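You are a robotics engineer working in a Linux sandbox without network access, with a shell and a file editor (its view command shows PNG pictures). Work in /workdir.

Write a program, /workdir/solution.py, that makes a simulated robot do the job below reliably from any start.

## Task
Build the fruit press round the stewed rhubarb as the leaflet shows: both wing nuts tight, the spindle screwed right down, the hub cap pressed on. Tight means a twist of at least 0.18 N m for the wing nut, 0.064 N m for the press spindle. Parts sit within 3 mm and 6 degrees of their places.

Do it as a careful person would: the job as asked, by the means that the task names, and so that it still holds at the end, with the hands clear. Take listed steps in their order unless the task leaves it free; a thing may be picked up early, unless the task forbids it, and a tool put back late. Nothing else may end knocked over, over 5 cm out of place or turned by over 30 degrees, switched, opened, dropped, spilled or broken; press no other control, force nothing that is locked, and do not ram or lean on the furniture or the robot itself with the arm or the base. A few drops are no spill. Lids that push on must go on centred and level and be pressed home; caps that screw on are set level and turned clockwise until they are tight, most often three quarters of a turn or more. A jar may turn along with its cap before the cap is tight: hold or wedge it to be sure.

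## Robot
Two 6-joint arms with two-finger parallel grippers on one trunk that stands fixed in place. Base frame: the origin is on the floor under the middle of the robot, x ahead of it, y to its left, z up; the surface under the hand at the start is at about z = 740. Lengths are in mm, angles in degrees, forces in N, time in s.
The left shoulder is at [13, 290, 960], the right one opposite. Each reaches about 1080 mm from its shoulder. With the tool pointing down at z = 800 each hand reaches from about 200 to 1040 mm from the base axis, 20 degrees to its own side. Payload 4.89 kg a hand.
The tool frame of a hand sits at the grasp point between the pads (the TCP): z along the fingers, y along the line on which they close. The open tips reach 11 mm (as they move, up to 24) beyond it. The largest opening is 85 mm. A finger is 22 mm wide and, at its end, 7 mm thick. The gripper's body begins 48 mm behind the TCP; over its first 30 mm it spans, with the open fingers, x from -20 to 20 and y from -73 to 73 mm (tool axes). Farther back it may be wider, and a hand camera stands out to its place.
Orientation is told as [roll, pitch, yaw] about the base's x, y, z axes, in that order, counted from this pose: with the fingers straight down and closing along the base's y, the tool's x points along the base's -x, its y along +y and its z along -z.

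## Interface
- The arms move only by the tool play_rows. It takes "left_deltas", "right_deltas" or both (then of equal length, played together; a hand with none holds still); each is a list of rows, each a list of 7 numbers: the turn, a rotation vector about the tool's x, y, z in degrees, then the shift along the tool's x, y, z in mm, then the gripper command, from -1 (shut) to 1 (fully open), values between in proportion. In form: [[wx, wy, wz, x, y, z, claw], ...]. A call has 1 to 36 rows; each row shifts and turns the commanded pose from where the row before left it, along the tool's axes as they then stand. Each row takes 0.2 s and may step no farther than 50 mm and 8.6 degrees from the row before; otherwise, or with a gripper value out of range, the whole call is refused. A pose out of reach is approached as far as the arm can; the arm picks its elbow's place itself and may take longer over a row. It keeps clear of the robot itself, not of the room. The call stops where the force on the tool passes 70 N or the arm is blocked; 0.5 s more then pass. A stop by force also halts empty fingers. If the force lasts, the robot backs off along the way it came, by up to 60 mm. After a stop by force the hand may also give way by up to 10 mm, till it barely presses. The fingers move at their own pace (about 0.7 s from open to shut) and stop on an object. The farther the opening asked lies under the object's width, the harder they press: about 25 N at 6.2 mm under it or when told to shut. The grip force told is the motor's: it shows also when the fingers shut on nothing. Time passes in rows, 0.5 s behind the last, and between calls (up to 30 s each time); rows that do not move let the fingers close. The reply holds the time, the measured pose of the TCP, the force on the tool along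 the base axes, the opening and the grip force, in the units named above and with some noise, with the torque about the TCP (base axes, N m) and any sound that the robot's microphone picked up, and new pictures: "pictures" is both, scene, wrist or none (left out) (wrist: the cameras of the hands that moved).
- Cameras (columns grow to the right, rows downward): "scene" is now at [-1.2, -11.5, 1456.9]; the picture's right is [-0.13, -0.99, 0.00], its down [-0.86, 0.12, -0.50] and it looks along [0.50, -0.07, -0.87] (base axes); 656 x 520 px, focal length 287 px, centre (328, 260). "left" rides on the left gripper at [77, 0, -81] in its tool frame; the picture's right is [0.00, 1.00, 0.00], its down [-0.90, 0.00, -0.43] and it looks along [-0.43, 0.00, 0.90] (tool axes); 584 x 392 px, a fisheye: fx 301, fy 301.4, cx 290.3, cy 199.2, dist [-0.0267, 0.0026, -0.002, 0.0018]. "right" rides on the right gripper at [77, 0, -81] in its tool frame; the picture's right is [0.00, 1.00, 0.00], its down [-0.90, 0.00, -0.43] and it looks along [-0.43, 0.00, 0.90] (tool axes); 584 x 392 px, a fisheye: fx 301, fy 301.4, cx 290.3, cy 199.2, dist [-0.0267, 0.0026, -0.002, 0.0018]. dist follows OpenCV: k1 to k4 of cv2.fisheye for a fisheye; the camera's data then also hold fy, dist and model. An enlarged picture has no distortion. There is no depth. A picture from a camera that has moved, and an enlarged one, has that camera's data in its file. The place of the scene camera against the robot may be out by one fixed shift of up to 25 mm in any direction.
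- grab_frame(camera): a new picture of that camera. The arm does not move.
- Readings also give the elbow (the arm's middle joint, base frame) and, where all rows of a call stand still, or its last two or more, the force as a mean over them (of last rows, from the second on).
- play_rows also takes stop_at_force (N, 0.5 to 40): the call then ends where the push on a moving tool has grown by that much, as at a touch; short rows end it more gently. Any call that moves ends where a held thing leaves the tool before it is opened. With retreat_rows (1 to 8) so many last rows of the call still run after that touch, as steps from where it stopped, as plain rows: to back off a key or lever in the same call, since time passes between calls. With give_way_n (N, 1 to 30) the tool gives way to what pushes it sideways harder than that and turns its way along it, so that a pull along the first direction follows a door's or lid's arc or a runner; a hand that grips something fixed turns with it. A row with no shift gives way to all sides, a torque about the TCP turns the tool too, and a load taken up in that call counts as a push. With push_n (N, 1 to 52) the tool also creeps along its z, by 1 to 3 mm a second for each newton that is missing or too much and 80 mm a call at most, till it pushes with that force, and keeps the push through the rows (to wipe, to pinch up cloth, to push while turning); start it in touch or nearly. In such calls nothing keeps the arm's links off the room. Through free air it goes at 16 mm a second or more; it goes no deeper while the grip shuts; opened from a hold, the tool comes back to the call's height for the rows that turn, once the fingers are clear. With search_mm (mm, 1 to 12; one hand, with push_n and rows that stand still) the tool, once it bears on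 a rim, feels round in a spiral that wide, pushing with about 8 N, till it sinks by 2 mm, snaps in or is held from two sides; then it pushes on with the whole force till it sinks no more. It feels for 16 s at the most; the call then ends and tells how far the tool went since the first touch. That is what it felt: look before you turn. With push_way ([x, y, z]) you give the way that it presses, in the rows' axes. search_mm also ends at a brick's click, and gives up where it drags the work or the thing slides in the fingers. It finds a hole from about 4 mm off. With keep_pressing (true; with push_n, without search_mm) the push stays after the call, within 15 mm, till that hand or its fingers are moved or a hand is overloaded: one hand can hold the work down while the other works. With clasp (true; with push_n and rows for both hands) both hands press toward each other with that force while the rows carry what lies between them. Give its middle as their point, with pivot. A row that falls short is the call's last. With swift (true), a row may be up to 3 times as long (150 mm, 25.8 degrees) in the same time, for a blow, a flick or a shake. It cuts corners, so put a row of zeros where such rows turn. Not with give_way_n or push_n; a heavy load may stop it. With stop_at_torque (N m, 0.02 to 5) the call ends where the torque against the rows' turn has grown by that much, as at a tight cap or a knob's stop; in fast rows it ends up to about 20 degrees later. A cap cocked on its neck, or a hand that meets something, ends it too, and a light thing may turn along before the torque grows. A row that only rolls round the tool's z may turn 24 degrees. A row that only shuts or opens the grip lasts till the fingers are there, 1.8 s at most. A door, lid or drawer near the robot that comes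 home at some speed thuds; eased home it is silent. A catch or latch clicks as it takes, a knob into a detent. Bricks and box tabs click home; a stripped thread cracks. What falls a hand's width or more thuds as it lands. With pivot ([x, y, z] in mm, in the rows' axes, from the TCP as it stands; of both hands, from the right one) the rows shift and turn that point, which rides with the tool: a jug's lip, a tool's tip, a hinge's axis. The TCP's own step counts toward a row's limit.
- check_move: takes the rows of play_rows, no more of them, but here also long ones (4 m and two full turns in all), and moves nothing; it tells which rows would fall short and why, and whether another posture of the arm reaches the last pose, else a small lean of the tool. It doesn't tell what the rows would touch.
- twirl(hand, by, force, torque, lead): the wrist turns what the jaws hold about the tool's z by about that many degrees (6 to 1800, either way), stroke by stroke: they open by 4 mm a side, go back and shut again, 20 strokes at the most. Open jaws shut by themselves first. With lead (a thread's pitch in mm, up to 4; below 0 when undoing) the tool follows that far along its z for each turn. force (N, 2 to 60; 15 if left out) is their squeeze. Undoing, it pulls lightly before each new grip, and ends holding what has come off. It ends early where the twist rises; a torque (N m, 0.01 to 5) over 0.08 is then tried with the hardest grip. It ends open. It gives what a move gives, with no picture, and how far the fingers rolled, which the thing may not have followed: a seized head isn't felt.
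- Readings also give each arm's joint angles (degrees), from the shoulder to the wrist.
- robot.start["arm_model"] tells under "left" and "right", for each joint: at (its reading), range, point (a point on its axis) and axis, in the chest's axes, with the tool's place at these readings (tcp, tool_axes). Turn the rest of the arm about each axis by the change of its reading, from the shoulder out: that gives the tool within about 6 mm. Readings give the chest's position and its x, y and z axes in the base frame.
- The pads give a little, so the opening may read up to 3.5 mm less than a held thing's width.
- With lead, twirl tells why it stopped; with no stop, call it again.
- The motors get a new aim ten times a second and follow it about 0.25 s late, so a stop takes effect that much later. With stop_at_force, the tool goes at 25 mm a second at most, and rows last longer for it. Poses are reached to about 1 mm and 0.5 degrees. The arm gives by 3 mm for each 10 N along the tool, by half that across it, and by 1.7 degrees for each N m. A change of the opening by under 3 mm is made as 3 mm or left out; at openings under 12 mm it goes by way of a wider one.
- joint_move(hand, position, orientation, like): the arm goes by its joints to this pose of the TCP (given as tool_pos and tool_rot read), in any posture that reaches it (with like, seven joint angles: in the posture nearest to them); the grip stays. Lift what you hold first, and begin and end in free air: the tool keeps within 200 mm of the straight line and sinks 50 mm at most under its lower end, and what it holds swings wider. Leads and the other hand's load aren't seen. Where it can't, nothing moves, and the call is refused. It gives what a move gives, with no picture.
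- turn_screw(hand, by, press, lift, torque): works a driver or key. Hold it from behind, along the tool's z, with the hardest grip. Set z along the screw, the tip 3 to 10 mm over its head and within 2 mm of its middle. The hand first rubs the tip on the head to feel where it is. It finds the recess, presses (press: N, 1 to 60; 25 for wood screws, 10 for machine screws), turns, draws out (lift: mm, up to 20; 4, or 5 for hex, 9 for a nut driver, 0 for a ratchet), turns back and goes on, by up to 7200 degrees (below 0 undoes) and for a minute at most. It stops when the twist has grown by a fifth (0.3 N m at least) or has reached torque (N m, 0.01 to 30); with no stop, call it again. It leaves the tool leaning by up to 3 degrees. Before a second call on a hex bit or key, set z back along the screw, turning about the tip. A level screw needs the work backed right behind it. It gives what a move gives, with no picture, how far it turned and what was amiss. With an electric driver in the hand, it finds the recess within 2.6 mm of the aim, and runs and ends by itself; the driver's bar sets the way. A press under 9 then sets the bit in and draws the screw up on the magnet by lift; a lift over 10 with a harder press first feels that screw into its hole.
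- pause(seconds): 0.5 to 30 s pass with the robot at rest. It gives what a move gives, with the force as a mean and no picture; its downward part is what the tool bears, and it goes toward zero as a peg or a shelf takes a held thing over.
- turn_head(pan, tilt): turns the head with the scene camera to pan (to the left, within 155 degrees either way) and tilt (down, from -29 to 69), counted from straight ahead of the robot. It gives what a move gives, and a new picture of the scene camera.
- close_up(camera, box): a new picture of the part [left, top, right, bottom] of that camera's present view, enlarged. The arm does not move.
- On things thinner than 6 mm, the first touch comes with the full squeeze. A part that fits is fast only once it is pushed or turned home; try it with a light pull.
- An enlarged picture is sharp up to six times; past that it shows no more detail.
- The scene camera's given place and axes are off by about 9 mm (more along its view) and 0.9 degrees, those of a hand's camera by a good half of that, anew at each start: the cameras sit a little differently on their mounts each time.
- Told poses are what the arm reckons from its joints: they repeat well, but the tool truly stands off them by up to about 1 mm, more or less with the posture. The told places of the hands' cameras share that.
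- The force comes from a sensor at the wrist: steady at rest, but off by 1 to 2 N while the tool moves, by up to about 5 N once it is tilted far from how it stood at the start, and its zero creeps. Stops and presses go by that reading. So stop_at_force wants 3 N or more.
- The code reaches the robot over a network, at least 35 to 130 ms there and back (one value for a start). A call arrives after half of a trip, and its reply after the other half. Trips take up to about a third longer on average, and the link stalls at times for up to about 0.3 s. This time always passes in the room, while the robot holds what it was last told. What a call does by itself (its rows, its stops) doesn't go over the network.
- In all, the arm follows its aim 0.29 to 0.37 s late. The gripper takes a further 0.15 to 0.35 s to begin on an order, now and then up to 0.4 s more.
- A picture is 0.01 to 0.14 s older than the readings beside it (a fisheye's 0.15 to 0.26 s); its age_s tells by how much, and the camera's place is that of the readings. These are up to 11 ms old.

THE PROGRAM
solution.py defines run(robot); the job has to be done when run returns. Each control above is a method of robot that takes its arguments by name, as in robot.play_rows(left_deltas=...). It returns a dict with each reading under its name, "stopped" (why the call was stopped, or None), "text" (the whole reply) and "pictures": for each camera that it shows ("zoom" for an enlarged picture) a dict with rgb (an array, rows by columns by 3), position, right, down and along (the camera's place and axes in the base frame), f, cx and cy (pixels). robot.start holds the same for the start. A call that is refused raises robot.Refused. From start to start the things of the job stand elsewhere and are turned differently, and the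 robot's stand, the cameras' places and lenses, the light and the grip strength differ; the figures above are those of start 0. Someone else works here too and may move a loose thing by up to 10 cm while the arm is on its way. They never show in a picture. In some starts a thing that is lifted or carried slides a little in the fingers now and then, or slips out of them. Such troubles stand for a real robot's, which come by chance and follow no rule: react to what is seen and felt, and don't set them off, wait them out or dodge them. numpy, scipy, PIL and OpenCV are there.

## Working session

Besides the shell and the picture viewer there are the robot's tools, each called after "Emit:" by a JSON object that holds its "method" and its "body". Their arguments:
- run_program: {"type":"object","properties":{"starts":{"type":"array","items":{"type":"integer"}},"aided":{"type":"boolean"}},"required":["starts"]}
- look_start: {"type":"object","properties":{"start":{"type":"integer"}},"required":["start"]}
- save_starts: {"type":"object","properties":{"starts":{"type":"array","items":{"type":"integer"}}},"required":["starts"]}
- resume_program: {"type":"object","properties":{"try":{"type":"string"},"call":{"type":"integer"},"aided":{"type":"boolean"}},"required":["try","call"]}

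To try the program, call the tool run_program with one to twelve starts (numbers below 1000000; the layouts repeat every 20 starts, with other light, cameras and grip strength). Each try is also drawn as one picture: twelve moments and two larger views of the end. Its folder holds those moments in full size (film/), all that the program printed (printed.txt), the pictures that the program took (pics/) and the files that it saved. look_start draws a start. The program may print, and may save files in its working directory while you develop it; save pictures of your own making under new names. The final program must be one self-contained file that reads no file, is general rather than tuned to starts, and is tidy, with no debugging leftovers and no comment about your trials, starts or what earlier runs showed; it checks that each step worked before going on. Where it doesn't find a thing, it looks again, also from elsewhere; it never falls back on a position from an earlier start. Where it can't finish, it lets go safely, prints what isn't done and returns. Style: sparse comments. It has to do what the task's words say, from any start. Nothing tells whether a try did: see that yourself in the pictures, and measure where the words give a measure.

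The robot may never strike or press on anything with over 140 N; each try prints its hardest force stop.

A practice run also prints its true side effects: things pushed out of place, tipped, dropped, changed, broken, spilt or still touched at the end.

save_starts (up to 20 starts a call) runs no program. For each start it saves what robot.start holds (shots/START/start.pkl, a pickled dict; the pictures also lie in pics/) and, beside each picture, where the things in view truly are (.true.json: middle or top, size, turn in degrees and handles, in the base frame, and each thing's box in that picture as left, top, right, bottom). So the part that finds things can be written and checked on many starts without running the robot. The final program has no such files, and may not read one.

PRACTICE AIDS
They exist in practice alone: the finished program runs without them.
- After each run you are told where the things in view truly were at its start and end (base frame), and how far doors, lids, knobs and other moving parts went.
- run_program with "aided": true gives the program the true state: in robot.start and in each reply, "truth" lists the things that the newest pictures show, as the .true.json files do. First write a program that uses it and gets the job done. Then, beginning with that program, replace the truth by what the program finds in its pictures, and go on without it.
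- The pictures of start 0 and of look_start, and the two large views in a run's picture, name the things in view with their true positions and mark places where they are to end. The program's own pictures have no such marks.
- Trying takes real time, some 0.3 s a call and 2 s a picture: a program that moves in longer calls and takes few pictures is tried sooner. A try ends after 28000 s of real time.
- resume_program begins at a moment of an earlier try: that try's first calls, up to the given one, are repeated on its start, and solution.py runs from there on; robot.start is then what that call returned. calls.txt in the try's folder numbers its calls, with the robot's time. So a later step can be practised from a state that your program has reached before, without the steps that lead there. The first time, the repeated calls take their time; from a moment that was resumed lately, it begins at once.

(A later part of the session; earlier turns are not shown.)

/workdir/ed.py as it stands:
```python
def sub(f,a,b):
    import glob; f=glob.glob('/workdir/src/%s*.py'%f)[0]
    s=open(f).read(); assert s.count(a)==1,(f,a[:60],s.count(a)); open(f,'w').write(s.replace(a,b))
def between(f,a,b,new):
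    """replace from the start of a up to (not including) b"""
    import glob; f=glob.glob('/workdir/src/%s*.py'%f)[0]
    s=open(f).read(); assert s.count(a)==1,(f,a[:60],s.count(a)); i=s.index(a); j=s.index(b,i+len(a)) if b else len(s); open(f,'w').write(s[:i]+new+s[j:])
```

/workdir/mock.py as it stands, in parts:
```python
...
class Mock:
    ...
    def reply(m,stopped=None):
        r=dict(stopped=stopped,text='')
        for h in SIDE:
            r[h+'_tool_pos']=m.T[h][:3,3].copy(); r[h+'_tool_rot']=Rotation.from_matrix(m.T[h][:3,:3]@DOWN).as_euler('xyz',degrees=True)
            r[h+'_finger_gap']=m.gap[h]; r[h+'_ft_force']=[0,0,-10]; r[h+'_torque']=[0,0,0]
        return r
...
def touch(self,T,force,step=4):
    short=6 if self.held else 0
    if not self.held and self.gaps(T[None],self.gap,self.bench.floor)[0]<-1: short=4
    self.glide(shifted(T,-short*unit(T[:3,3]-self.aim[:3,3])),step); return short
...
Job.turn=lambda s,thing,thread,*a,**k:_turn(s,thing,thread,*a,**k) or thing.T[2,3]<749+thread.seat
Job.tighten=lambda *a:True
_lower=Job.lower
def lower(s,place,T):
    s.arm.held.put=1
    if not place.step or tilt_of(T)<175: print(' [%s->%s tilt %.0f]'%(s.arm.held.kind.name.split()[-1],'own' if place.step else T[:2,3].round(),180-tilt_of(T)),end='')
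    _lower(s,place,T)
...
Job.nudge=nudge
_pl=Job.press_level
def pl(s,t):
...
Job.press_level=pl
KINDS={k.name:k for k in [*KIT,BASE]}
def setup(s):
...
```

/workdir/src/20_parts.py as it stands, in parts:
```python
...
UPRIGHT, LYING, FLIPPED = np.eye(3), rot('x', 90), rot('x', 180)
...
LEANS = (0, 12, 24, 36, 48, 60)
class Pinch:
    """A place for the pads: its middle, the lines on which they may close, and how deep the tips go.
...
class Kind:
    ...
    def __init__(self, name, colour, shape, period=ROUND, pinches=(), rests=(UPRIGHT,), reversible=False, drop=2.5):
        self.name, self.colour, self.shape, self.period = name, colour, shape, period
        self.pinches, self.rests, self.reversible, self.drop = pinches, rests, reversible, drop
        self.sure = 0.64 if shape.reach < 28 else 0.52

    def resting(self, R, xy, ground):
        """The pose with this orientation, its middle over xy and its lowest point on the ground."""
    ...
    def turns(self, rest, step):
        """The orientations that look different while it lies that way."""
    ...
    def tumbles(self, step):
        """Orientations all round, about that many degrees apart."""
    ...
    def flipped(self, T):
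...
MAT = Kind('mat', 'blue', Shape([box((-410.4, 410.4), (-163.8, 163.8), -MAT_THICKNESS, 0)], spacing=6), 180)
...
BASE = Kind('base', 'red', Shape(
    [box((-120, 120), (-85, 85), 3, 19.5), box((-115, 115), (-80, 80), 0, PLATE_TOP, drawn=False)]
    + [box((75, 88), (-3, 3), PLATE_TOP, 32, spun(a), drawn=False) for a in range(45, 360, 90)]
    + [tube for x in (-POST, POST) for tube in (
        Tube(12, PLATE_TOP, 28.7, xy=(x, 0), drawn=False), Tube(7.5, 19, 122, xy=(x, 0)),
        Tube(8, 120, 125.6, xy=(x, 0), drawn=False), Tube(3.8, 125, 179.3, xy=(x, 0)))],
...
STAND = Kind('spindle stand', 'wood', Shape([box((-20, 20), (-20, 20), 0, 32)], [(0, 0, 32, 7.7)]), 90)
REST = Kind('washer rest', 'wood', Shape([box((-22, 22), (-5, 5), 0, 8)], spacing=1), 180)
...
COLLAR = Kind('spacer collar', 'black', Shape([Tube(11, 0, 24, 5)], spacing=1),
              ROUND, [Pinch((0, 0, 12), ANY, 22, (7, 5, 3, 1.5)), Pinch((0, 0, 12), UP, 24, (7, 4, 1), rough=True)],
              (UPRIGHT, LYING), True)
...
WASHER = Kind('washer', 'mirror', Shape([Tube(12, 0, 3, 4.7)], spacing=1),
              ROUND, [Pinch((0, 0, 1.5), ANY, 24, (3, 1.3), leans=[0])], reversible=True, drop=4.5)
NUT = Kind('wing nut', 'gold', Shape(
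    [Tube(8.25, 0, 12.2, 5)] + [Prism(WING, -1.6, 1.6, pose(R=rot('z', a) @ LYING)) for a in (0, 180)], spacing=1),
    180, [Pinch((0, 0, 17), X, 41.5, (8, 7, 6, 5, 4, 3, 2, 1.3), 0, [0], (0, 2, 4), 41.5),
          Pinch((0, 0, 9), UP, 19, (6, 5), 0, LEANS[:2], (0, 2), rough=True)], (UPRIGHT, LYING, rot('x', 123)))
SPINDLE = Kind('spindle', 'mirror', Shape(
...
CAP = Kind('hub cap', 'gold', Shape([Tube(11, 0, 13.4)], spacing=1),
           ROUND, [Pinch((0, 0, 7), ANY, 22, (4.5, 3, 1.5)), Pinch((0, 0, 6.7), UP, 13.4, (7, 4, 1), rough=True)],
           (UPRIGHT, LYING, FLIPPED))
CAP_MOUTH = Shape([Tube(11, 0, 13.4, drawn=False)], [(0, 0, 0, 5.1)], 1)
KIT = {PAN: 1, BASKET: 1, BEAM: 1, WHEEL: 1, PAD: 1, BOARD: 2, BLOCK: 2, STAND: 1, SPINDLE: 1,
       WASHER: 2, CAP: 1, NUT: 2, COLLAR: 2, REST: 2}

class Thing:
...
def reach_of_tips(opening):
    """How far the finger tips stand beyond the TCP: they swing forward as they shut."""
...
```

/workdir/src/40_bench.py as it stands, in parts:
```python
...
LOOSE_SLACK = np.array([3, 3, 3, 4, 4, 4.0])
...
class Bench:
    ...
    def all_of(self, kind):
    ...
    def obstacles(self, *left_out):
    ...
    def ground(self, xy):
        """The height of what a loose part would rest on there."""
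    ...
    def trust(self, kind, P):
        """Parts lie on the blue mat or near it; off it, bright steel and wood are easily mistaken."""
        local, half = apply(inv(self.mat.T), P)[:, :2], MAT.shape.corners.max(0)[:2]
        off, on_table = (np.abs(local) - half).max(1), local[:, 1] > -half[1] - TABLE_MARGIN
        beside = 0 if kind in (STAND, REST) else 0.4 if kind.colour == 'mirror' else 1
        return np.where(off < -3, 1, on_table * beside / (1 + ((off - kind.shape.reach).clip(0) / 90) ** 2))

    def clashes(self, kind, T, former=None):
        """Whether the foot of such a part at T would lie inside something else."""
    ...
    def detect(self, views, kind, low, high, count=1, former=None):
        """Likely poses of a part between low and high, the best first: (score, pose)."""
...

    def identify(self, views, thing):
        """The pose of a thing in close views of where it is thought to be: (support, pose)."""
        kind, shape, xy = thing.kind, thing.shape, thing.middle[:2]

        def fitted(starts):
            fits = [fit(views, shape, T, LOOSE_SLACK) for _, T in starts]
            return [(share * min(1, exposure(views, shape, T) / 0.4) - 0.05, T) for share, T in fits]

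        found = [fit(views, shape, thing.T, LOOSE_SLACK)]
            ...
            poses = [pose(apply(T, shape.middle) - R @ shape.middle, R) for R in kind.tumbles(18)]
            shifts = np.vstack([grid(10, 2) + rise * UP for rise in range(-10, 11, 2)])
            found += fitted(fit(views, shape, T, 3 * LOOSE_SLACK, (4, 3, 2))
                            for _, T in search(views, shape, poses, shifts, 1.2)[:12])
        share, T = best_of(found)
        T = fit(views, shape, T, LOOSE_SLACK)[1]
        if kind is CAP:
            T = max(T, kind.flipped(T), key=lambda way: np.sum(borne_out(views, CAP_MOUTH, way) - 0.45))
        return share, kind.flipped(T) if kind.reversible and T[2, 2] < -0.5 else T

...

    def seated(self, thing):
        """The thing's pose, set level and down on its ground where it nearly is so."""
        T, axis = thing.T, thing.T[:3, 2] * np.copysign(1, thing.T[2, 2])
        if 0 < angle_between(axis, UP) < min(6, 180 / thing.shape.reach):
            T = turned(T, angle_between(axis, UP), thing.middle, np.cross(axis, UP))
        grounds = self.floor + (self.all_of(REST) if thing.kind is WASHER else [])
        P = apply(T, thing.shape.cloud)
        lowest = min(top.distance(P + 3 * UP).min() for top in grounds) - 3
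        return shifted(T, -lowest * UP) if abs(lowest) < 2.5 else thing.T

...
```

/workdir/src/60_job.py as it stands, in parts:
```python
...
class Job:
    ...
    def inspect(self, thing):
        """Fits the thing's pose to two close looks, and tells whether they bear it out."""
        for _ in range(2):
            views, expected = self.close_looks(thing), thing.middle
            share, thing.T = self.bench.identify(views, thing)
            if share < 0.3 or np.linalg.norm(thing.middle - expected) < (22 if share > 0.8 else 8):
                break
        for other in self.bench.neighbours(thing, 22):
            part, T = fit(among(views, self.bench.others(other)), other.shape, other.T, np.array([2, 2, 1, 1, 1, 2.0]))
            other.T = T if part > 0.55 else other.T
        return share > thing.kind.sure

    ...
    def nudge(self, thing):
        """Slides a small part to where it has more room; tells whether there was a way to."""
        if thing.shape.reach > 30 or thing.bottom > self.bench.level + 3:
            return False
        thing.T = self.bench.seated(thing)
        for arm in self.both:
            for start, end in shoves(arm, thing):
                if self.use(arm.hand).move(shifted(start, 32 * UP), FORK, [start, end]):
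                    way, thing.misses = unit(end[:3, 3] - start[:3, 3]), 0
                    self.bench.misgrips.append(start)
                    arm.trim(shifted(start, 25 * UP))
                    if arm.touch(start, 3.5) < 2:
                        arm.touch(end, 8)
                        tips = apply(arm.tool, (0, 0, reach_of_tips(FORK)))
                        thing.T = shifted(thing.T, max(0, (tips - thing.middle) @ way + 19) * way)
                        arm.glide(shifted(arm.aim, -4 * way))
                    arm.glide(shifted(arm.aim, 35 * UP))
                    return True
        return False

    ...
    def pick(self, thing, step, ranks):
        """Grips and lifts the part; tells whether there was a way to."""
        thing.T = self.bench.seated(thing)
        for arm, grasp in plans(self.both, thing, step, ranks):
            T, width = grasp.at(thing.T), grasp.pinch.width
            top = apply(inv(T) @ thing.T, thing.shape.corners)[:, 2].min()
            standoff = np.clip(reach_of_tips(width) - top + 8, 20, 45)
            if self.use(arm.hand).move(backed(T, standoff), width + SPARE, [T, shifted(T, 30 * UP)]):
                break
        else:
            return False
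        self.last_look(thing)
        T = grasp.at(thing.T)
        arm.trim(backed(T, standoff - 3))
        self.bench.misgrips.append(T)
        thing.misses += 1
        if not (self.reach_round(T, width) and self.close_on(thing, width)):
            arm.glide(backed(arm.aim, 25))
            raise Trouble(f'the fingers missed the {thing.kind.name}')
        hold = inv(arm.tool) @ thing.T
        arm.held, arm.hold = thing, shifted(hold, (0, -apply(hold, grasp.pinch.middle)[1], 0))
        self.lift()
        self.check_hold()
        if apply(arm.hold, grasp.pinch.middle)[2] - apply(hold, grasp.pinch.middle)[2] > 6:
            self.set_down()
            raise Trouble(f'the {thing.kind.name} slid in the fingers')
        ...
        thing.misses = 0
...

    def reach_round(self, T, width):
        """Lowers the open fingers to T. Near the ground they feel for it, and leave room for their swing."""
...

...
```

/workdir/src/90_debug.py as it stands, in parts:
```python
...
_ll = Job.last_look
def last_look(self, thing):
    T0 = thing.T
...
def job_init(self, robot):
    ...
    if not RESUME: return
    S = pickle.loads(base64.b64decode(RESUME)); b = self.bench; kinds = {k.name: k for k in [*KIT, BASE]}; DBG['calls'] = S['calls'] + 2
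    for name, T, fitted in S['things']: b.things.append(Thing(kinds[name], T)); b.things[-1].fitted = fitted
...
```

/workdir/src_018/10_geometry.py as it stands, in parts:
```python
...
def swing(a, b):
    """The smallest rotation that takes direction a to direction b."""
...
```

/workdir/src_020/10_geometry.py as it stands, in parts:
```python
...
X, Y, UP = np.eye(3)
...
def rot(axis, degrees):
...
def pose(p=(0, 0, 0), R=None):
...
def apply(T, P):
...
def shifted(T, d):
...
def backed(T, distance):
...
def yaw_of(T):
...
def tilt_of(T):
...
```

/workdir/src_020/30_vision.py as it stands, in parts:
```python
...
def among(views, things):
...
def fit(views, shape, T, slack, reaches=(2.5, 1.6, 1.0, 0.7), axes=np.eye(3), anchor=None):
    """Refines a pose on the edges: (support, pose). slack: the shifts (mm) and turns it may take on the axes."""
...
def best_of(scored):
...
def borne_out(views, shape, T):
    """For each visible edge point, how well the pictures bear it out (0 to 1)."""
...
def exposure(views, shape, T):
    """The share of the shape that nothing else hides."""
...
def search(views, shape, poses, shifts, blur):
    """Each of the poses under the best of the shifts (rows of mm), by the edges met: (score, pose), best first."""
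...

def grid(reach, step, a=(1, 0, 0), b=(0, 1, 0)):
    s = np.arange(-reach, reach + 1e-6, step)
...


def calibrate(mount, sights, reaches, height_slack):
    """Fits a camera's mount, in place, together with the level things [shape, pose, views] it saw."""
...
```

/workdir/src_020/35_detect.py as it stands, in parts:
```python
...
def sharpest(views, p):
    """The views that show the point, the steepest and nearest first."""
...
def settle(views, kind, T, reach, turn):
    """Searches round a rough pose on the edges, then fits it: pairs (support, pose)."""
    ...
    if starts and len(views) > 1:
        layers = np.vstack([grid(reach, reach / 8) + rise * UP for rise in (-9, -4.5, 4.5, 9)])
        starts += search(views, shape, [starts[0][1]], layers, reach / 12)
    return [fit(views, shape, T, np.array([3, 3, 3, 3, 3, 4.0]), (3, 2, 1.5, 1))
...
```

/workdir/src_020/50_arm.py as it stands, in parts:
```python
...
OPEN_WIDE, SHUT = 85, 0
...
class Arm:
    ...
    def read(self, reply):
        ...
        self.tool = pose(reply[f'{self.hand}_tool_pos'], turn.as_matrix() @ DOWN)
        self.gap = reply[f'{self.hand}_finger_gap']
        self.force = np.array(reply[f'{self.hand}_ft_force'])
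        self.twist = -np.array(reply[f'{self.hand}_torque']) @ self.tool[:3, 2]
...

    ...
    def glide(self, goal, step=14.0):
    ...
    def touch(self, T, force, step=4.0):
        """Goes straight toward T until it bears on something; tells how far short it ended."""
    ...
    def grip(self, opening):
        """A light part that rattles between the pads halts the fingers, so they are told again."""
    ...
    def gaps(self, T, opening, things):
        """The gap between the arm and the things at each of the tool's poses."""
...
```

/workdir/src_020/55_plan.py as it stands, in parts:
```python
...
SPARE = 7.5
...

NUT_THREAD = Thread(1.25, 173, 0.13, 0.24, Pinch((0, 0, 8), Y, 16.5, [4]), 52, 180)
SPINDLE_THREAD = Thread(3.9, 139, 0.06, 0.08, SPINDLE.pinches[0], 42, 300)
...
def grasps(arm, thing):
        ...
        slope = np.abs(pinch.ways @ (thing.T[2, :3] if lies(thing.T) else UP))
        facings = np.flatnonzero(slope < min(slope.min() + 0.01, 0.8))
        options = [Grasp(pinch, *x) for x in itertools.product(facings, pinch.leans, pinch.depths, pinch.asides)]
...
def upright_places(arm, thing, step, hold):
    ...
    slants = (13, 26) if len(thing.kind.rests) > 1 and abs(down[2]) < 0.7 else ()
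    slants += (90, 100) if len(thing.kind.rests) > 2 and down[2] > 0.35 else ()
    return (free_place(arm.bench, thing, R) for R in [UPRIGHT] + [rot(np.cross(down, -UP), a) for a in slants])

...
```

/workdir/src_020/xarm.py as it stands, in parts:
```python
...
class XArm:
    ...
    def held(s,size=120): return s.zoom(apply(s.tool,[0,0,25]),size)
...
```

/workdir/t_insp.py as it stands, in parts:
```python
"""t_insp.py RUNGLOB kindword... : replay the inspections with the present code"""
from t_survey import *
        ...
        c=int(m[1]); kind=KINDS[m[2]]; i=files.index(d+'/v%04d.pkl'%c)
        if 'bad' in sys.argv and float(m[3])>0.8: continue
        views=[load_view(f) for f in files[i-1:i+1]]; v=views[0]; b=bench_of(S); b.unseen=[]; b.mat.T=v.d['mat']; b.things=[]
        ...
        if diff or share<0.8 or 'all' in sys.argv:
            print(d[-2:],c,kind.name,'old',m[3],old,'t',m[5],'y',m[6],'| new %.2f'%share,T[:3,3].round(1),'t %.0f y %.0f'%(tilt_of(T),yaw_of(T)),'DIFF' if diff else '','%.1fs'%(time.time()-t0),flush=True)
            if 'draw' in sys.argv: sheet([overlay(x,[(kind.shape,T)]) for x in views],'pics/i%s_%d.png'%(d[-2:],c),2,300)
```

```bash
cd /workdir && python3 - <<'EOF'
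s=open('mock.py').read()
i=s.index('_pl=Job.press_level'); j=s.index('KINDS={')
s=s[:i]+s[j:]
s=s.replace("r[h+'_finger_gap']=m.gap[h];","r[h+'_finger_gap']=m.gap[h]; r[h+'_gripper_force']=25;")
s=s.replace("short=6 if self.held else 0","short=self.beyond if self.held else 0").replace("    s.arm.held.put=1\n","    s.arm.held.put=1; s.arm.beyond=max(0,place.beyond)\n")
s=s.replace("Job.tighten=lambda *a:True","Job.tighten=lambda *a:True; Job.follow_base=lambda *a:None; Job.survey=lambda s:print(' SURVEY',end='')")
open('mock.py','w').write(s)
s=open('t_insp.py').read()
s=s.replace("        if 'bad' in sys.argv","        only=[int(a) for a in sys.argv[2:] if a.isdigit()]\n        if only and c not in only: continue\n        if 'bad' in sys.argv").replace("'t %.0f y %.0f'%(tilt_of(T),yaw_of(T))","'t %.0f y %.0f r %.0f'%(tilt_of(T),yaw_of(T),np.degrees(np.arcsin(T[2,0])))")
open('t_insp.py','w').write(s)
EOF
export OMP_NUM_THREADS=1; (timeout 570 python3 t_insp.py '020_start138' nut 840 850 885 1269 draw 2>&1 | cut -c1-170) & (timeout 570 python3 t_insp.py '020_start135' washer bad draw 2>&1 | cut -c1-170); wait
```

```text
35 497 washer old 0.46 [ 390.3 -110.5  926. ] t 1.3 y 15.1 | new 0.92 [ 388.1 -111.   927.6] t 41 y 96 r -7 DIFF 2.7s
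35 543 washer old 0.29 [ 461.6 -370.6  749.4] t 1.0 y 0.0 | new 0.29 [ 461.6 -370.6  749.3] t 1 y 0 r -1  0.8s
35 591 washer old 0.07 [282.1  -2.9 744.9] t 0.4 y 0.0 | new 0.07 [282.   -3.1 744.7] t 0 y -0 r -0  0.7s
35 638 washer old 0.16 [ 435.2 -179.2  755.2] t 0.5 y 0.0 | new 0.16 [ 434.9 -179.4  755.7] t 1 y 0 r -0  0.7s
35 668 washer old 0.11 [275.1 -65.4 751.3] t 1.9 y 0.0 | new 0.11 [275.1 -65.4 751.3] t 2 y 0 r -2  0.5s
35 736 washer old 0.23 [ 455.6 -178.6  748. ] t 1.4 y 0.0 | new 0.23 [ 455.3 -178.1  747.4] t 2 y 0 r -1  0.5s
35 784 washer old 0.09 [299.4 -89.2 750.3] t 0.4 y -0.0 | new 0.09 [300.3 -89.3 751.2] t 0 y -0 r -0  0.5s
35 853 washer old 0.18 [257.9 -46.2 740.2] t 0.0 y -0.0 | new 0.18 [257.9 -46.  740.1] t 0 y 0 r -0  0.5s
35 946 washer old 0.13 [316.  -39.6 753.2] t 0.2 y -0.0 | new 0.13 [316.  -39.6 753.2] t 0 y -0 r 0  0.4s
35 1013 washer old 0.26 [ 462.3 -370.5  756.5] t 1.3 y 0.0 | new 0.26 [ 462.2 -370.6  757.2] t 2 y 0 r -1  0.9s
35 1041 washer old 0.18 [258.2 -44.5 739.9] t 0.1 y 0.0 | new 0.18 [258.1 -44.7 740. ] t 0 y 0 r -0  0.6s
35 1295 washer old 0.19 [258.  -46.  740.2] t 0.1 y -0.0 | new 0.19 [258.  -46.  740.3] t 0 y -0 r 0  0.5s
35 1405 washer old 0.15 [258.8 -26.1 743.4] t 0.6 y -0.0 | new 0.15 [258.8 -26.2 743.8] t 1 y -0 r 1  0.6s
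35 1636 washer old 0.18 [258.1 -45.7 740.2] t 0.1 y -0.0 | new 0.18 [258.2 -46.  740.2] t 0 y -0 r 0  0.5s
35 1727 washer old 0.17 [257.8 -47.4 740.3] t 0.1 y -0.0 | new 0.17 [257.8 -47.4 740.5] t 0 y -0 r 0  0.5s
35 1840 washer old 0.13 [282.1  62.1 746.9] t 0.4 y 0.0 | new 0.13 [282.   61.7 745.2] t 1 y 0 r 1 DIFF 0.5s
35 2311 washer old 0.18 [258.1 -46.7 740.3] t 0.1 y -0.0 | new 0.18 [258.1 -47.  740.2] t 0 y -0 r 0  0.5s
35 2424 washer old 0.09 [300.3 -26.8 757.3] t 0.5 y 0.0 | new 0.09 [300.3 -26.  756.9] t 1 y 0 r -0  0.5s
38 840 wing nut old 0.68 [ 414.2 -430.9  743.2] t 5.0 y 88.3 | new 0.90 [ 414.1 -424.3  745.9] t 35 y 89 r 35 DIFF 23.6s
38 850 wing nut old 0.51 [ 414.9 -430.7  738.2] t 5.4 y 87.1 | new 0.92 [ 414.2 -424.4  746. ] t 36 y 88 r 36 DIFF 22.1s
38 885 wing nut old 0.57 [ 414.8 -430.6  738.5] t 5.9 y 87.8 | new 0.92 [ 414.  -424.3  746. ] t 36 y 88 r 36 DIFF 22.0s
38 1269 wing nut old 0.32 [ 607.1 -418.4  733.6] t 2.6 y 1.3 | new 0.36 [ 593.5 -420.3  740.2] t 89 y 81 r 84 DIFF 16.4s
```

```bash
cd /workdir && python3 mont.py pics/m.png 1 600 pics/i38_840.png pics/i38_850.png pics/i35_497.png
```

```text
(no output)
```

View /workdir/pics/m.png

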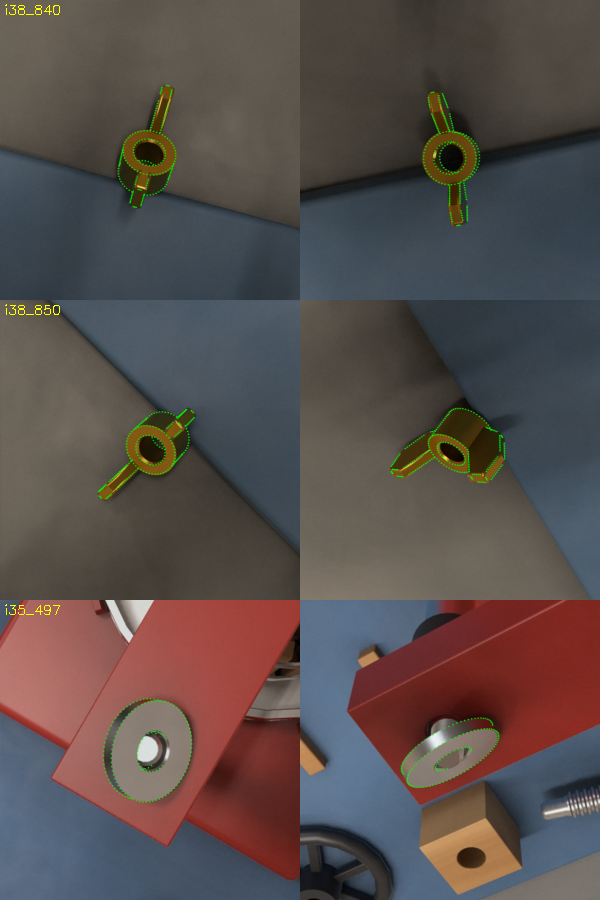

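```bash
cd /workdir && cat > e22.py <<'EOF'
from ed import *
# identify, tidied
between('40',"    def identify(self, views, thing):","    def seated(self, thing):",'''    def guesses(self, views, thing, found):
        """Rough poses for a thing, from ever wider searches for as long as nothing found is convincing."""
        kind, shape = thing.kind, thing.shape
        if best_of(found)[0] < 0.6 or len(kind.rests) > 1:
            xy, span = thing.middle[:2], 25 + shape.reach
            yield from settle(views, kind, thing.T, 12, 9)
            yield from self.detect(views, kind, xy - span, xy + span, 1, thing)[:4]
        if best_of(found)[0] < 0.78 and len(kind.rests) > 1:
            xy = apply(best_of(found)[1], shape.middle)[:2]
            for rest in kind.rests:
                poses = [kind.resting(R, xy, max(self.level, self.ground(xy))) for R in kind.turns(rest, 8)]
                yield from search(views, shape, poses, grid(15, 1.5, (-9, -4.5, 0, 4.5)), 1)[:2]
        if 0.3 < best_of(found)[0] < 0.75 and kind.small:
            middle = apply(best_of(found)[1], shape.middle)
            poses = [pose(middle - R @ shape.middle, R) for R in kind.tumbles(18)]
            for _, T in search(views, shape, poses, grid(10, 2, range(-10, 11, 2)), 1.2)[:12]:
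                yield fit(views, shape, T, 3 * LOOSE_SLACK, (4, 3, 2))

    def identify(self, views, thing):
        """The pose of a thing in close views of where it is thought to be: (support, pose)."""
        kind, shape = thing.kind, thing.shape
        found = [fit(views, shape, thing.T, LOOSE_SLACK)]
        for _, T in self.guesses(views, thing, found):
            share, T = fit(views, shape, T, LOOSE_SLACK)
            found.append((share * min(1, exposure(views, shape, T) / 0.4) - 0.05, T))
        share, T = best_of(found)
        T = fit(views, shape, T, LOOSE_SLACK)[1]
        if kind is CAP:
            T = max(T, kind.flipped(T), key=lambda way: np.sum(borne_out(views, CAP_MOUTH, way) - 0.45))
        return share, kind.flipped(T) if kind.reversible and T[2, 2] < 0 else T

    def take_stock(self, views):
        """Finds all loose things anew, the large ones first."""
        self.things, self.unseen = [thing for thing in self.things if thing.fitted or thing.kind is REST], []
        T = search(among(views, self.obstacles()), MAT.shape, [self.mat.T], grid(45, 3), 2)[0][1]
        self.mat.T = fit(views, MAT.shape, T, np.array([10, 10, 0.05, 0.01, 0.01, 2]), (6, 4, 2, 1.3))[1]
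        corners = apply(self.mat.T, MAT.shape.corners)[:, :2]
        low, high = corners.min(0) - (60, 130), corners.max(0) + (90, 100)
        for kind, count in KIT.items():
            missing = count - len(self.all_of(kind))
            for score, T in self.detect(among(views, self.obstacles()), kind, low, high, missing) if missing else []:
                thing, fellows = Thing(kind, T), self.all_of(kind)
                twice = any(np.linalg.norm(other.middle - thing.middle) < 14 for other in fellows)
                if score > 0.12 and len(fellows) < count and not twice and not self.clashes(kind, T):
                    self.things.append(thing)
        for washer in self.all_of(WASHER):
            self.find_rest(views, washer)

    def find_rest(self, views, washer):
        """Adds the wooden rest under a washer that seems to float."""
        xy = washer.middle[:2]
        if 4 < washer.bottom - self.ground(xy) < 13 and washer.bottom < self.level + 13:
            views = sharpest(among(views, []), washer.middle)[:3]
            poses = [REST.resting(R, xy, self.level) for R in REST.turns(UPRIGHT, 4)]
            for _, T in search(among(views, self.obstacles()), REST.shape, poses, grid(3, 1), 1)[:1]:
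                share, T = fit(views, REST.shape, T, LOOSE_SLACK / 3)
                if share > 0.45:
                    self.things.append(Thing(REST, T))

''')
sub('40',"T[2, 2] < 0 else T","T[2, 2] < -0.5 else T")
sub('20',"        self.sure = 0.64 if shape.reach < 28 else 0.52","        self.small = shape.reach < 28")
sub('60',"return share > thing.kind.sure","return share > (0.64 if thing.kind.small else 0.52)")
sub('60',"if thing.shape.reach > 30 or thing.bottom","if not thing.kind.small or thing.bottom")
sub('20',"WASHER: 2, CAP: 1, NUT: 2, COLLAR: 2, REST: 2}","WASHER: 2, CAP: 1, NUT: 2, COLLAR: 2}")
between('30',"def grid(reach, step","def calibrate(",'''def grid(reach, step, heights=(0,)):
    s = np.arange(-reach, reach + 1e-6, step)
    return np.array([(x, y, z) for z in heights for x in s for y in s])


''')
sub('35',"""        layers = np.vstack([grid(reach, reach / 8) + rise * UP for rise in (-9, -4.5, 4.5, 9)])
        starts += search(views, shape, [starts[0][1]], layers, reach / 12)""","""        starts += search(views, shape, [starts[0][1]], grid(reach, reach / 8, (-9, -4.5, 4.5, 9)), reach / 12)""")
sub('90',"[*KIT, BASE]","[*KIT, BASE, REST]")
EOF
python3 e22.py; grep -n "grid(" src/[1-6]*.py | cut -c1-150; sed -i 's/\[\*KIT,BASE\]/[*KIT,BASE,REST]/' mock.py t_survey.py; cat src/36_scene.py
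```

```text
src/10_geometry.py:232:        P = np.stack(np.meshgrid(*spans), -1).reshape(-1, 3)
src/30_vision.py:184:def grid(reach, step, heights=(0,)):
src/35_detect.py:87:    starts = search(views, shape, poses, grid(reach, reach / 8), reach / 12)[:1]
src/35_detect.py:89:        starts += search(views, shape, [starts[0][1]], grid(reach, reach / 8, (-9, -4.5, 4.5, 9)), reach / 12)
src/36_scene.py:12:                 for _, T in search([view], BASE.shape, poses, grid(24, 2), 2)[:3]]
src/36_scene.py:20:    T = search([view], MAT.shape, [T @ spun(a) for a in (-1, 0, 1)], grid(15, 3), 3)[0][1]
src/36_scene.py:28:                    for _, T in search([view], LEAFLET.shape, poses, grid(24, 3), 3)[:5]])
src/40_bench.py:117:                yield from search(views, shape, poses, grid(15, 1.5, (-9, -4.5, 0, 4.5)), 1)[:2]
src/40_bench.py:121:            for _, T in search(views, shape, poses, grid(10, 2, range(-10, 11, 2)), 1.2)[:12]:
src/40_bench.py:140:        T = search(among(views, self.obstacles()), MAT.shape, [self.mat.T], grid(45, 3), 2)[0][1]
src/40_bench.py:160:            for _, T in search(among(views, self.obstacles()), REST.shape, poses, grid(3, 1), 1)[:1]:
src/40_bench.py:196:        local, limit = grid(400, 20), MAT.shape.corners.max(0)[:2] - thing.shape.reach - 10
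src/60_job.py:85:                T = search(views, BASE.shape, [T @ spun(a) for a in range(-4, 5, 2)], grid(42, 3), 3)[0][1]


def find_base(view):
    """The base in a picture of the scene camera, whose height is known only roughly: (support, pose)."""
    level = TABLE_HEIGHT + MAT_THICKNESS
    fits = [(0.0, None)]
    for _, R, xy in itertools.islice(blobs([view], BASE, UPRIGHT, (180, -600), (1100, 600), level + PLATE_TOP), 2):
        T = BASE.resting(R if R[0, 1] > 0 else rot('z', 180) @ R, xy, level)
        ray = unit(view.eye - T[:3, 3])
        poses = [shifted(T @ spun(a), d * ray) for a in range(-6, 7, 2) for d in range(-45, 46, 15)]
        fits += [fit([view], BASE.shape, T, np.array([20, 20, 20, 0.1, 0.1, 5]), (8, 6, 4, 3))
                 for _, T in search([view], BASE.shape, poses, grid(24, 2), 2)[:3]]
    return best_of(fits)


def find_mat(view, base):
    middle = base[:2, 3]
    _, R, xy = next(blobs([view], MAT, UPRIGHT, middle - 600, middle + 600, base[2, 3]), (0, UPRIGHT, middle))
    T = pose((*xy, base[2, 3]), R if R[0, 1] > 0 else rot('z', 180) @ R)
    T = search([view], MAT.shape, [T @ spun(a) for a in (-1, 0, 1)], grid(15, 3), 3)[0][1]
    return fit([view], MAT.shape, T, np.array([10, 10, 2, 0.3, 0.3, 3]), (8, 6, 4))


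def find_leaflet(view, mat):
    poses = [mat @ flat(x, y, -MAT_THICKNESS, a)
             for x in range(-250, 251, 50) for y in (200, 250, 300) for a in range(-30, 31, 3)]
    return best_of([fit([view], LEAFLET.shape, T, np.array([20, 20, 1, 0.3, 0.3, 5]), (10, 8, 6, 4))
                    for _, T in search([view], LEAFLET.shape, poses, grid(24, 3), 3)[:5]])
```

```bash
cd /workdir && cat > e23.py <<'EOF'
from ed import *
sub('40'," < 13 and washer.bottom < self.level + 13:"," < 13:")
sub('40',"0 if kind in (STAND, REST) else","0 if kind is STAND else")
# nuts
sub('20',"""          Pinch((0, 0, 9), UP, 19, (6, 5), 0, LEANS[:2], (0, 2), rough=True)], (UPRIGHT, LYING, rot('x', 123)))""",
"""          Pinch((0, 0, 9), UP, 19, (6, 5), 0, LEANS[:2], (0, 2), rough=True),
          Pinch((0, 0, 8), Y, 16.5, (4, 2), 0, LEANS[:3], (0, 4), rough=True)], (UPRIGHT, LYING, rot('x', 123)))""")
sub('55',"Pinch((0, 0, 8), Y, 16.5, [4]), 52, 180)","NUT.pinches[2], 52, 180)")
sub('55',"facings = np.flatnonzero(slope < min(slope.min() + 0.01, 0.8))","facings = np.flatnonzero(slope < min(slope.min() + 0.01, 0.38 if pinch.span else 0.8))")
sub('55',"    slants += (90, 100) if len(thing.kind.rests) > 2 and down[2] > 0.35 else ()\n","    slants += tuple(a for a in (90, 100, 123) if a < tilt_of(thing.T) - 18)\n")
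sub('50',"        self.gap = reply[f'{self.hand}_finger_gap']\n","        self.gap, self.squeeze = reply[f'{self.hand}_finger_gap'], reply[f'{self.hand}_gripper_force']\n")
between('60',"    def reach_round(self, T, width):","    def last_look(self, thing):",'''    def reach_round(self, thing, T, width):
        """Lowers the open fingers to T. Near the ground they feel for it, and leave room for their swing."""
        arm = self.arm
        arm.aim = arm.tool
        if arm.gaps(T[None], width, self.bench.floor)[0] > (2.4 if thing.kind is NUT else 1.4):
            return arm.touch(T, 3.5) < 2.5
        if arm.touch(backed(T, -4), 3.5) > 6.5:
            return False
        arm.glide(shifted(arm.aim, (reach_of_tips(width) - reach_of_tips(arm.gap) + 0.4) * UP))
        return True

    def close_on(self, pinch):
        """Shuts the fingers, by stages where the pinch is a ticklish one; they open again if it fails."""
        arm, width = self.arm, pinch.width
        arm.width = width
        for opening in (width + 3, width - 2.5) if pinch.span else ():
            arm.grip(opening)
        if not pinch.span or arm.squeeze > 5:
            arm.grip(SHUT)
            if max(width - 4.5, 2) < arm.gap < width + 3.5:
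                return True
        arm.grip(min(OPEN_WIDE, max(arm.gap, width) + SPARE))
        return False

''')
sub('60',"if not (self.reach_round(T, width) and self.close_on(thing, width)):","if not (self.reach_round(thing, T, width) and self.close_on(grasp.pinch)):")
EOF
python3 e23.py; for s in 120 123 127 134; do grep -A9 -E "plan right pinch \[ 0.  0. 17.\] facing . lean 0 depth (1.3|2|6) " runs/020_start$s/log.txt | grep -E " r 1 \{|plan|stop_at" | sed -E 's/T \[[^]]*\]//; s/STOP.*/STOP/' | cut -c1-140 | head -18; done | head -60
```

```text
  755.0  467 plan right pinch [ 0.  0. 17.] facing 1 lean 0 depth 1.3 aside 0 wing nut [ 361.  -366.1  772.9] tilt 180.0 yaw 134.4
  767.4  473      . r 7 {'stop_at_force': 3.5} [360.9, -365.8, 770.2] [-0.1, 0.1, -45.6] F [0.9, -1.0, -0.1]  gap 49.2 0.2 STOP
  769.8  475      . r 1 {} [360.6, -365.6, 771.2] [-0.1, 0.1, -45.6] F [0.8, -1.1, -0.5]  gap 44.5 0.1  
  771.3  476      . r 1 {} [360.8, -365.5, 771.8] [0.0, 0.1, -45.6] F [0.8, -1.3, -0.4]  gap 41.2 29.8  
  772.1  477      . r 1 {} [360.8, -365.5, 771.8] [-0.1, 0.1, -45.6] F [0.5, -1.1, -0.1]  gap 41.2 29.5  
  724.7  453 plan right pinch [ 0.  0. 17.] facing 1 lean 0 depth 1.3 aside 0 wing nut [ 622.2 -277.8  774.3] tilt 180.0 yaw 142.7
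  740.3  459      . r 5 {'stop_at_force': 3.5} [621.2, -278.3, 774.6] [0.1, -0.3, -35.9] F [0.5, -1.0, 1.2]  gap 49.2 0.1  
  741.6  460      . r 1 {} [621.0, -277.5, 774.8] [0.1, -0.3, -35.9] F [0.6, -1.2, 1.1]  gap 44.0 0.1  
  742.8  461      . r 1 {} [621.1, -277.5, 775.2] [0.2, -0.3, -35.9] F [0.5, -0.9, 2.0]  gap 39.2 0.0  
  745.1  462      . r 1 {} [621.9, -277.8, 776.3] [0.4, -0.4, -35.7] F [1.0, -0.1, 5.2]  gap 16.0 37.8  
  747.0  463      . r 1 {} [621.7, -277.9, 776.4] [0.4, -0.4, -35.8] F [-0.2, -1.3, 0.3]  gap 49.6 0.1  
  792.9  489 plan right pinch [ 0.  0. 17.] facing 1 lean 0 depth 1.3 aside 0 wing nut [ 606.5 -291.9  773.2] tilt 180.0 yaw 70.8
  792.9  489 plan right pinch [0. 0. 9.] facing 0 lean 0 depth 6 aside -2 wing nut [ 660.8 -306.7  776.2] tilt 180.0 yaw 70.7
  807.1  495      . r 5 {'stop_at_force': 3.5} [661.6, -306.2, 775.6] [-0.3, 0.0, -109.0] F [-0.6, -0.9, 1.0]  gap 26.4 0.1  
  808.1  496      . r 1 {} [661.7, -306.2, 775.6] [-0.3, 0.0, -109.0] F [-0.5, -1.0, 1.1]  gap 22.4 0.1  
  809.2  497      . r 1 {} [661.6, -306.1, 775.8] [-0.4, 0.1, -109.0] F [-0.5, -0.8, 1.4]  gap 18.0 17.5  
  810.1  498      . r 1 {} [661.5, -306.0, 775.9] [-0.4, 0.1, -109.0] F [-0.5, -0.7, 1.5]  gap 17.6 38.1  
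  811.8  500 plan right pinch [ 0.  0. 17.] facing 1 lean 0 depth 1.3 aside 0 wing nut [ 610.3 -299.7  773.2] tilt 180.0 yaw -18.9
  817.9  505      . r 6 {'stop_at_force': 4} [601.5, -298.5, 775.7] [0.1, 0.2, -107.6] F [0.7, -1.3, 1.2]  gap 17.6 38.1 STOP
  819.1  506      . r 1 {} [601.5, -298.5, 775.7] [0.1, 0.2, -107.6] F [0.5, -1.3, 1.1]  gap 26.8 0.1  
  850.4  527 plan right pinch [ 0.  0. 17.] facing 1 lean 0 depth 1.3 aside 0 wing nut [ 609.6 -300.8  773.1] tilt 180.0 yaw -20.8
  869.2  533      . r 7 {'stop_at_force': 3.5} [609.8, -300.3, 770.5] [0.4, 0.1, 159.9] F [-0.3, -1.6, 0.8]  gap 49.2 0.0 STOP
  871.5  535      . r 1 {} [609.7, -300.3, 772.5] [0.4, 0.2, 159.9] F [0.3, -0.9, 0.6]  gap 44.4 0.0  
  742.5  446 plan right pinch [ 0.  0. 17.] facing 1 lean 0 depth 2 aside 0 wing nut [ 403.6 -326.6  774.6] tilt 180.0 yaw -132.6
  757.8  452      . r 5 {'stop_at_force': 3.5} [402.9, -326.5, 774.9] [-0.1, 0.2, 48.4] F [0.5, 0.5, 0.7]  gap 48.7 0.0  
  758.9  453      . r 1 {} [402.9, -326.5, 774.9] [-0.1, 0.2, 48.4] F [0.4, 0.4, 0.7]  gap 45.0 0.0  
  760.0  454      . r 1 {} [403.0, -326.6, 775.3] [-0.1, 0.2, 48.4] F [0.5, 0.5, 1.9]  gap 38.8 0.1  
  761.9  455      . r 1 {} [403.1, -325.6, 777.6] [0.0, 0.0, 48.3] F [-2.4, 2.8, 11.0]  gap 16.1 38.7  
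  763.8  456      . r 1 {} [403.1, -325.7, 777.6] [-0.1, -0.1, 48.4] F [0.2, 0.1, 0.5]  gap 48.7 0.1  
  787.9  469 plan right pinch [ 0.  0. 17.] facing 1 lean 0 depth 2 aside -2 wing nut [ 443.3 -286.2  774.2] tilt 180.0 yaw 48.4
  802.6  475      . r 6 {'stop_at_force': 3.5} [443.4, -285.6, 773.8] [-0.1, 0.1, -131.3] F [0.7, 0.2, -0.1]  gap 49.3 0.2  
  803.7  476      . r 1 {} [443.4, -285.6, 773.9] [0.0, 0.1, -131.3] F [0.4, 0.2, 0.3]  gap 44.3 0.0  
  805.2  477      . r 1 {} [443.4, -285.6, 773.9] [0.0, 0.1, -131.3] F [0.1, 0.0, 0.5]  gap 41.9 17.3  
  806.4  478      . r 1 {} [443.4, -285.6, 774.0] [-0.1, 0.1, -131.3] F [0.2, 0.1, 0.3]  gap 41.9 37.2  
  847.6  507 plan right pinch [ 0.  0. 17.] facing 1 lean 0 depth 1.3 aside 0 wing nut [ 409.5 -321.6  773.1] tilt 180.0 yaw 90.7
  860.7  513      . r 6 {'stop_at_force': 3.5} [408.9, -320.8, 770.2] [-0.2, -0.1, -89.4] F [-0.2, -0.1, 1.4]  gap 49.3 0.2  
  863.4  515      . r 1 {} [408.7, -321.2, 771.5] [-0.2, 0.2, -89.0] F [-0.2, 0.6, 0.6]  gap 44.3 0.1  
  864.5  516      . r 1 {} [409.0, -321.2, 771.9] [-0.1, 0.2, -89.0] F [0.3, 0.6, 0.2]  gap 41.2 37.4  
  865.5  517      . r 1 {} [409.0, -321.2, 771.9] [0.0, 0.2, -89.0] F [0.2, 0.8, 0.4]  gap 41.2 36.6  
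 1172.3  694 plan right pinch [ 0.  0. 17.] facing 1 lean 0 depth 6 aside 0 wing nut [ 419.9 -368.1  774.2] tilt 180.0 yaw 179.7
 1172.3  694 plan right pinch [0. 0. 9.] facing 1 lean 12 depth 5 aside 2 wing nut [ 344.3 -446.8  767.6] tilt 168.0 yaw 89.7
  784.1  454 plan right pinch [ 0.  0. 17.] facing 1 lean 0 depth 1.3 aside 0 wing nut [ 450.3 -413.3  773.1] tilt 180.0 yaw -31.6
  799.4  460      . r 7 {'stop_at_force': 3.5} [450.7, -413.5, 770.2] [0.2, 0.2, 148.2] F [0.7, 1.5, 1.4]  gap 49.1 0.0 STOP
  802.1  462      . r 1 {} [450.4, -413.2, 771.3] [0.2, 0.2, 148.2] F [0.7, 1.8, 0.8]  gap 44.5 0.1  
  803.7  463      . r 1 {} [450.5, -413.1, 771.8] [0.1, 0.2, 148.2] F [0.3, 1.1, 0.4]  gap 40.9 29.6  
  804.8  464      . r 1 {} [450.5, -413.1, 771.8] [0.1, 0.2, 148.2] F [0.2, 1.2, 0.4]  gap 40.9 30.1  
  867.1  501 plan right pinch [ 0.  0. 17.] facing 1 lean 0 depth 1.3 aside 0 wing nut [ 435.8 -465.6  774.1] tilt 180.0 yaw 104.8
  879.8  507      . r 5 {'stop_at_force': 3.5} [435.8, -465.6, 774.1] [-0.1, -0.3, -76.9] F [0.5, 2.4, 0.3]  gap 49.1 0.0  
  881.2  508      . r 1 {} [435.8, -465.6, 774.2] [-0.1, -0.3, -77.0] F [0.4, 2.4, 0.3]  gap 44.5 0.0  
  882.6  509      . r 1 {} [435.7, -465.6, 774.4] [-0.2, -0.3, -77.0] F [0.5, 1.8, 0.2]  gap 29.5 0.2 STOP
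  883.5  510      . r 1 {} [435.7, -465.6, 774.5] [-0.2, -0.3, -77.0] F [0.5, 2.1, 0.3]  gap 39.2 0.0  
  885.1  511      . r 1 {} [435.7, -465.6, 774.5] [-0.2, -0.3, -77.0] F [0.4, 2.1, 0.2]  gap 0.0 22.7  
 1229.6  700 plan right pinch [ 0.  0. 17.] facing 1 lean 0 depth 1.3 aside 0 wing nut [ 421.1 -462.6  772.8] tilt 180.0 yaw 60.0
 1244.3  706      . r 7 {'stop_at_force': 3.5} [421.7, -462.8, 770.5] [-0.1, -0.1, -119.6] F [-1.4, 2.7, 2.6]  gap 49.1 0.1 STOP
 1247.0  708      . r 1 {} [421.1, -462.8, 772.2] [-0.2, -0.1, -119.6] F [0.1, 1.8, -0.3]  gap 44.5 0.2  
 1248.5  709      . r 1 {} [421.1, -462.8, 772.4] [-0.1, -0.2, -119.6] F [-0.6, 2.1, 2.6]  gap 41.2 17.4  
 1250.3  710      . r 1 {} [421.1, -462.8, 772.4] [0.0, -0.2, -119.6] F [-0.5, 2.3, 2.4]  gap 41.2 29.5  
```

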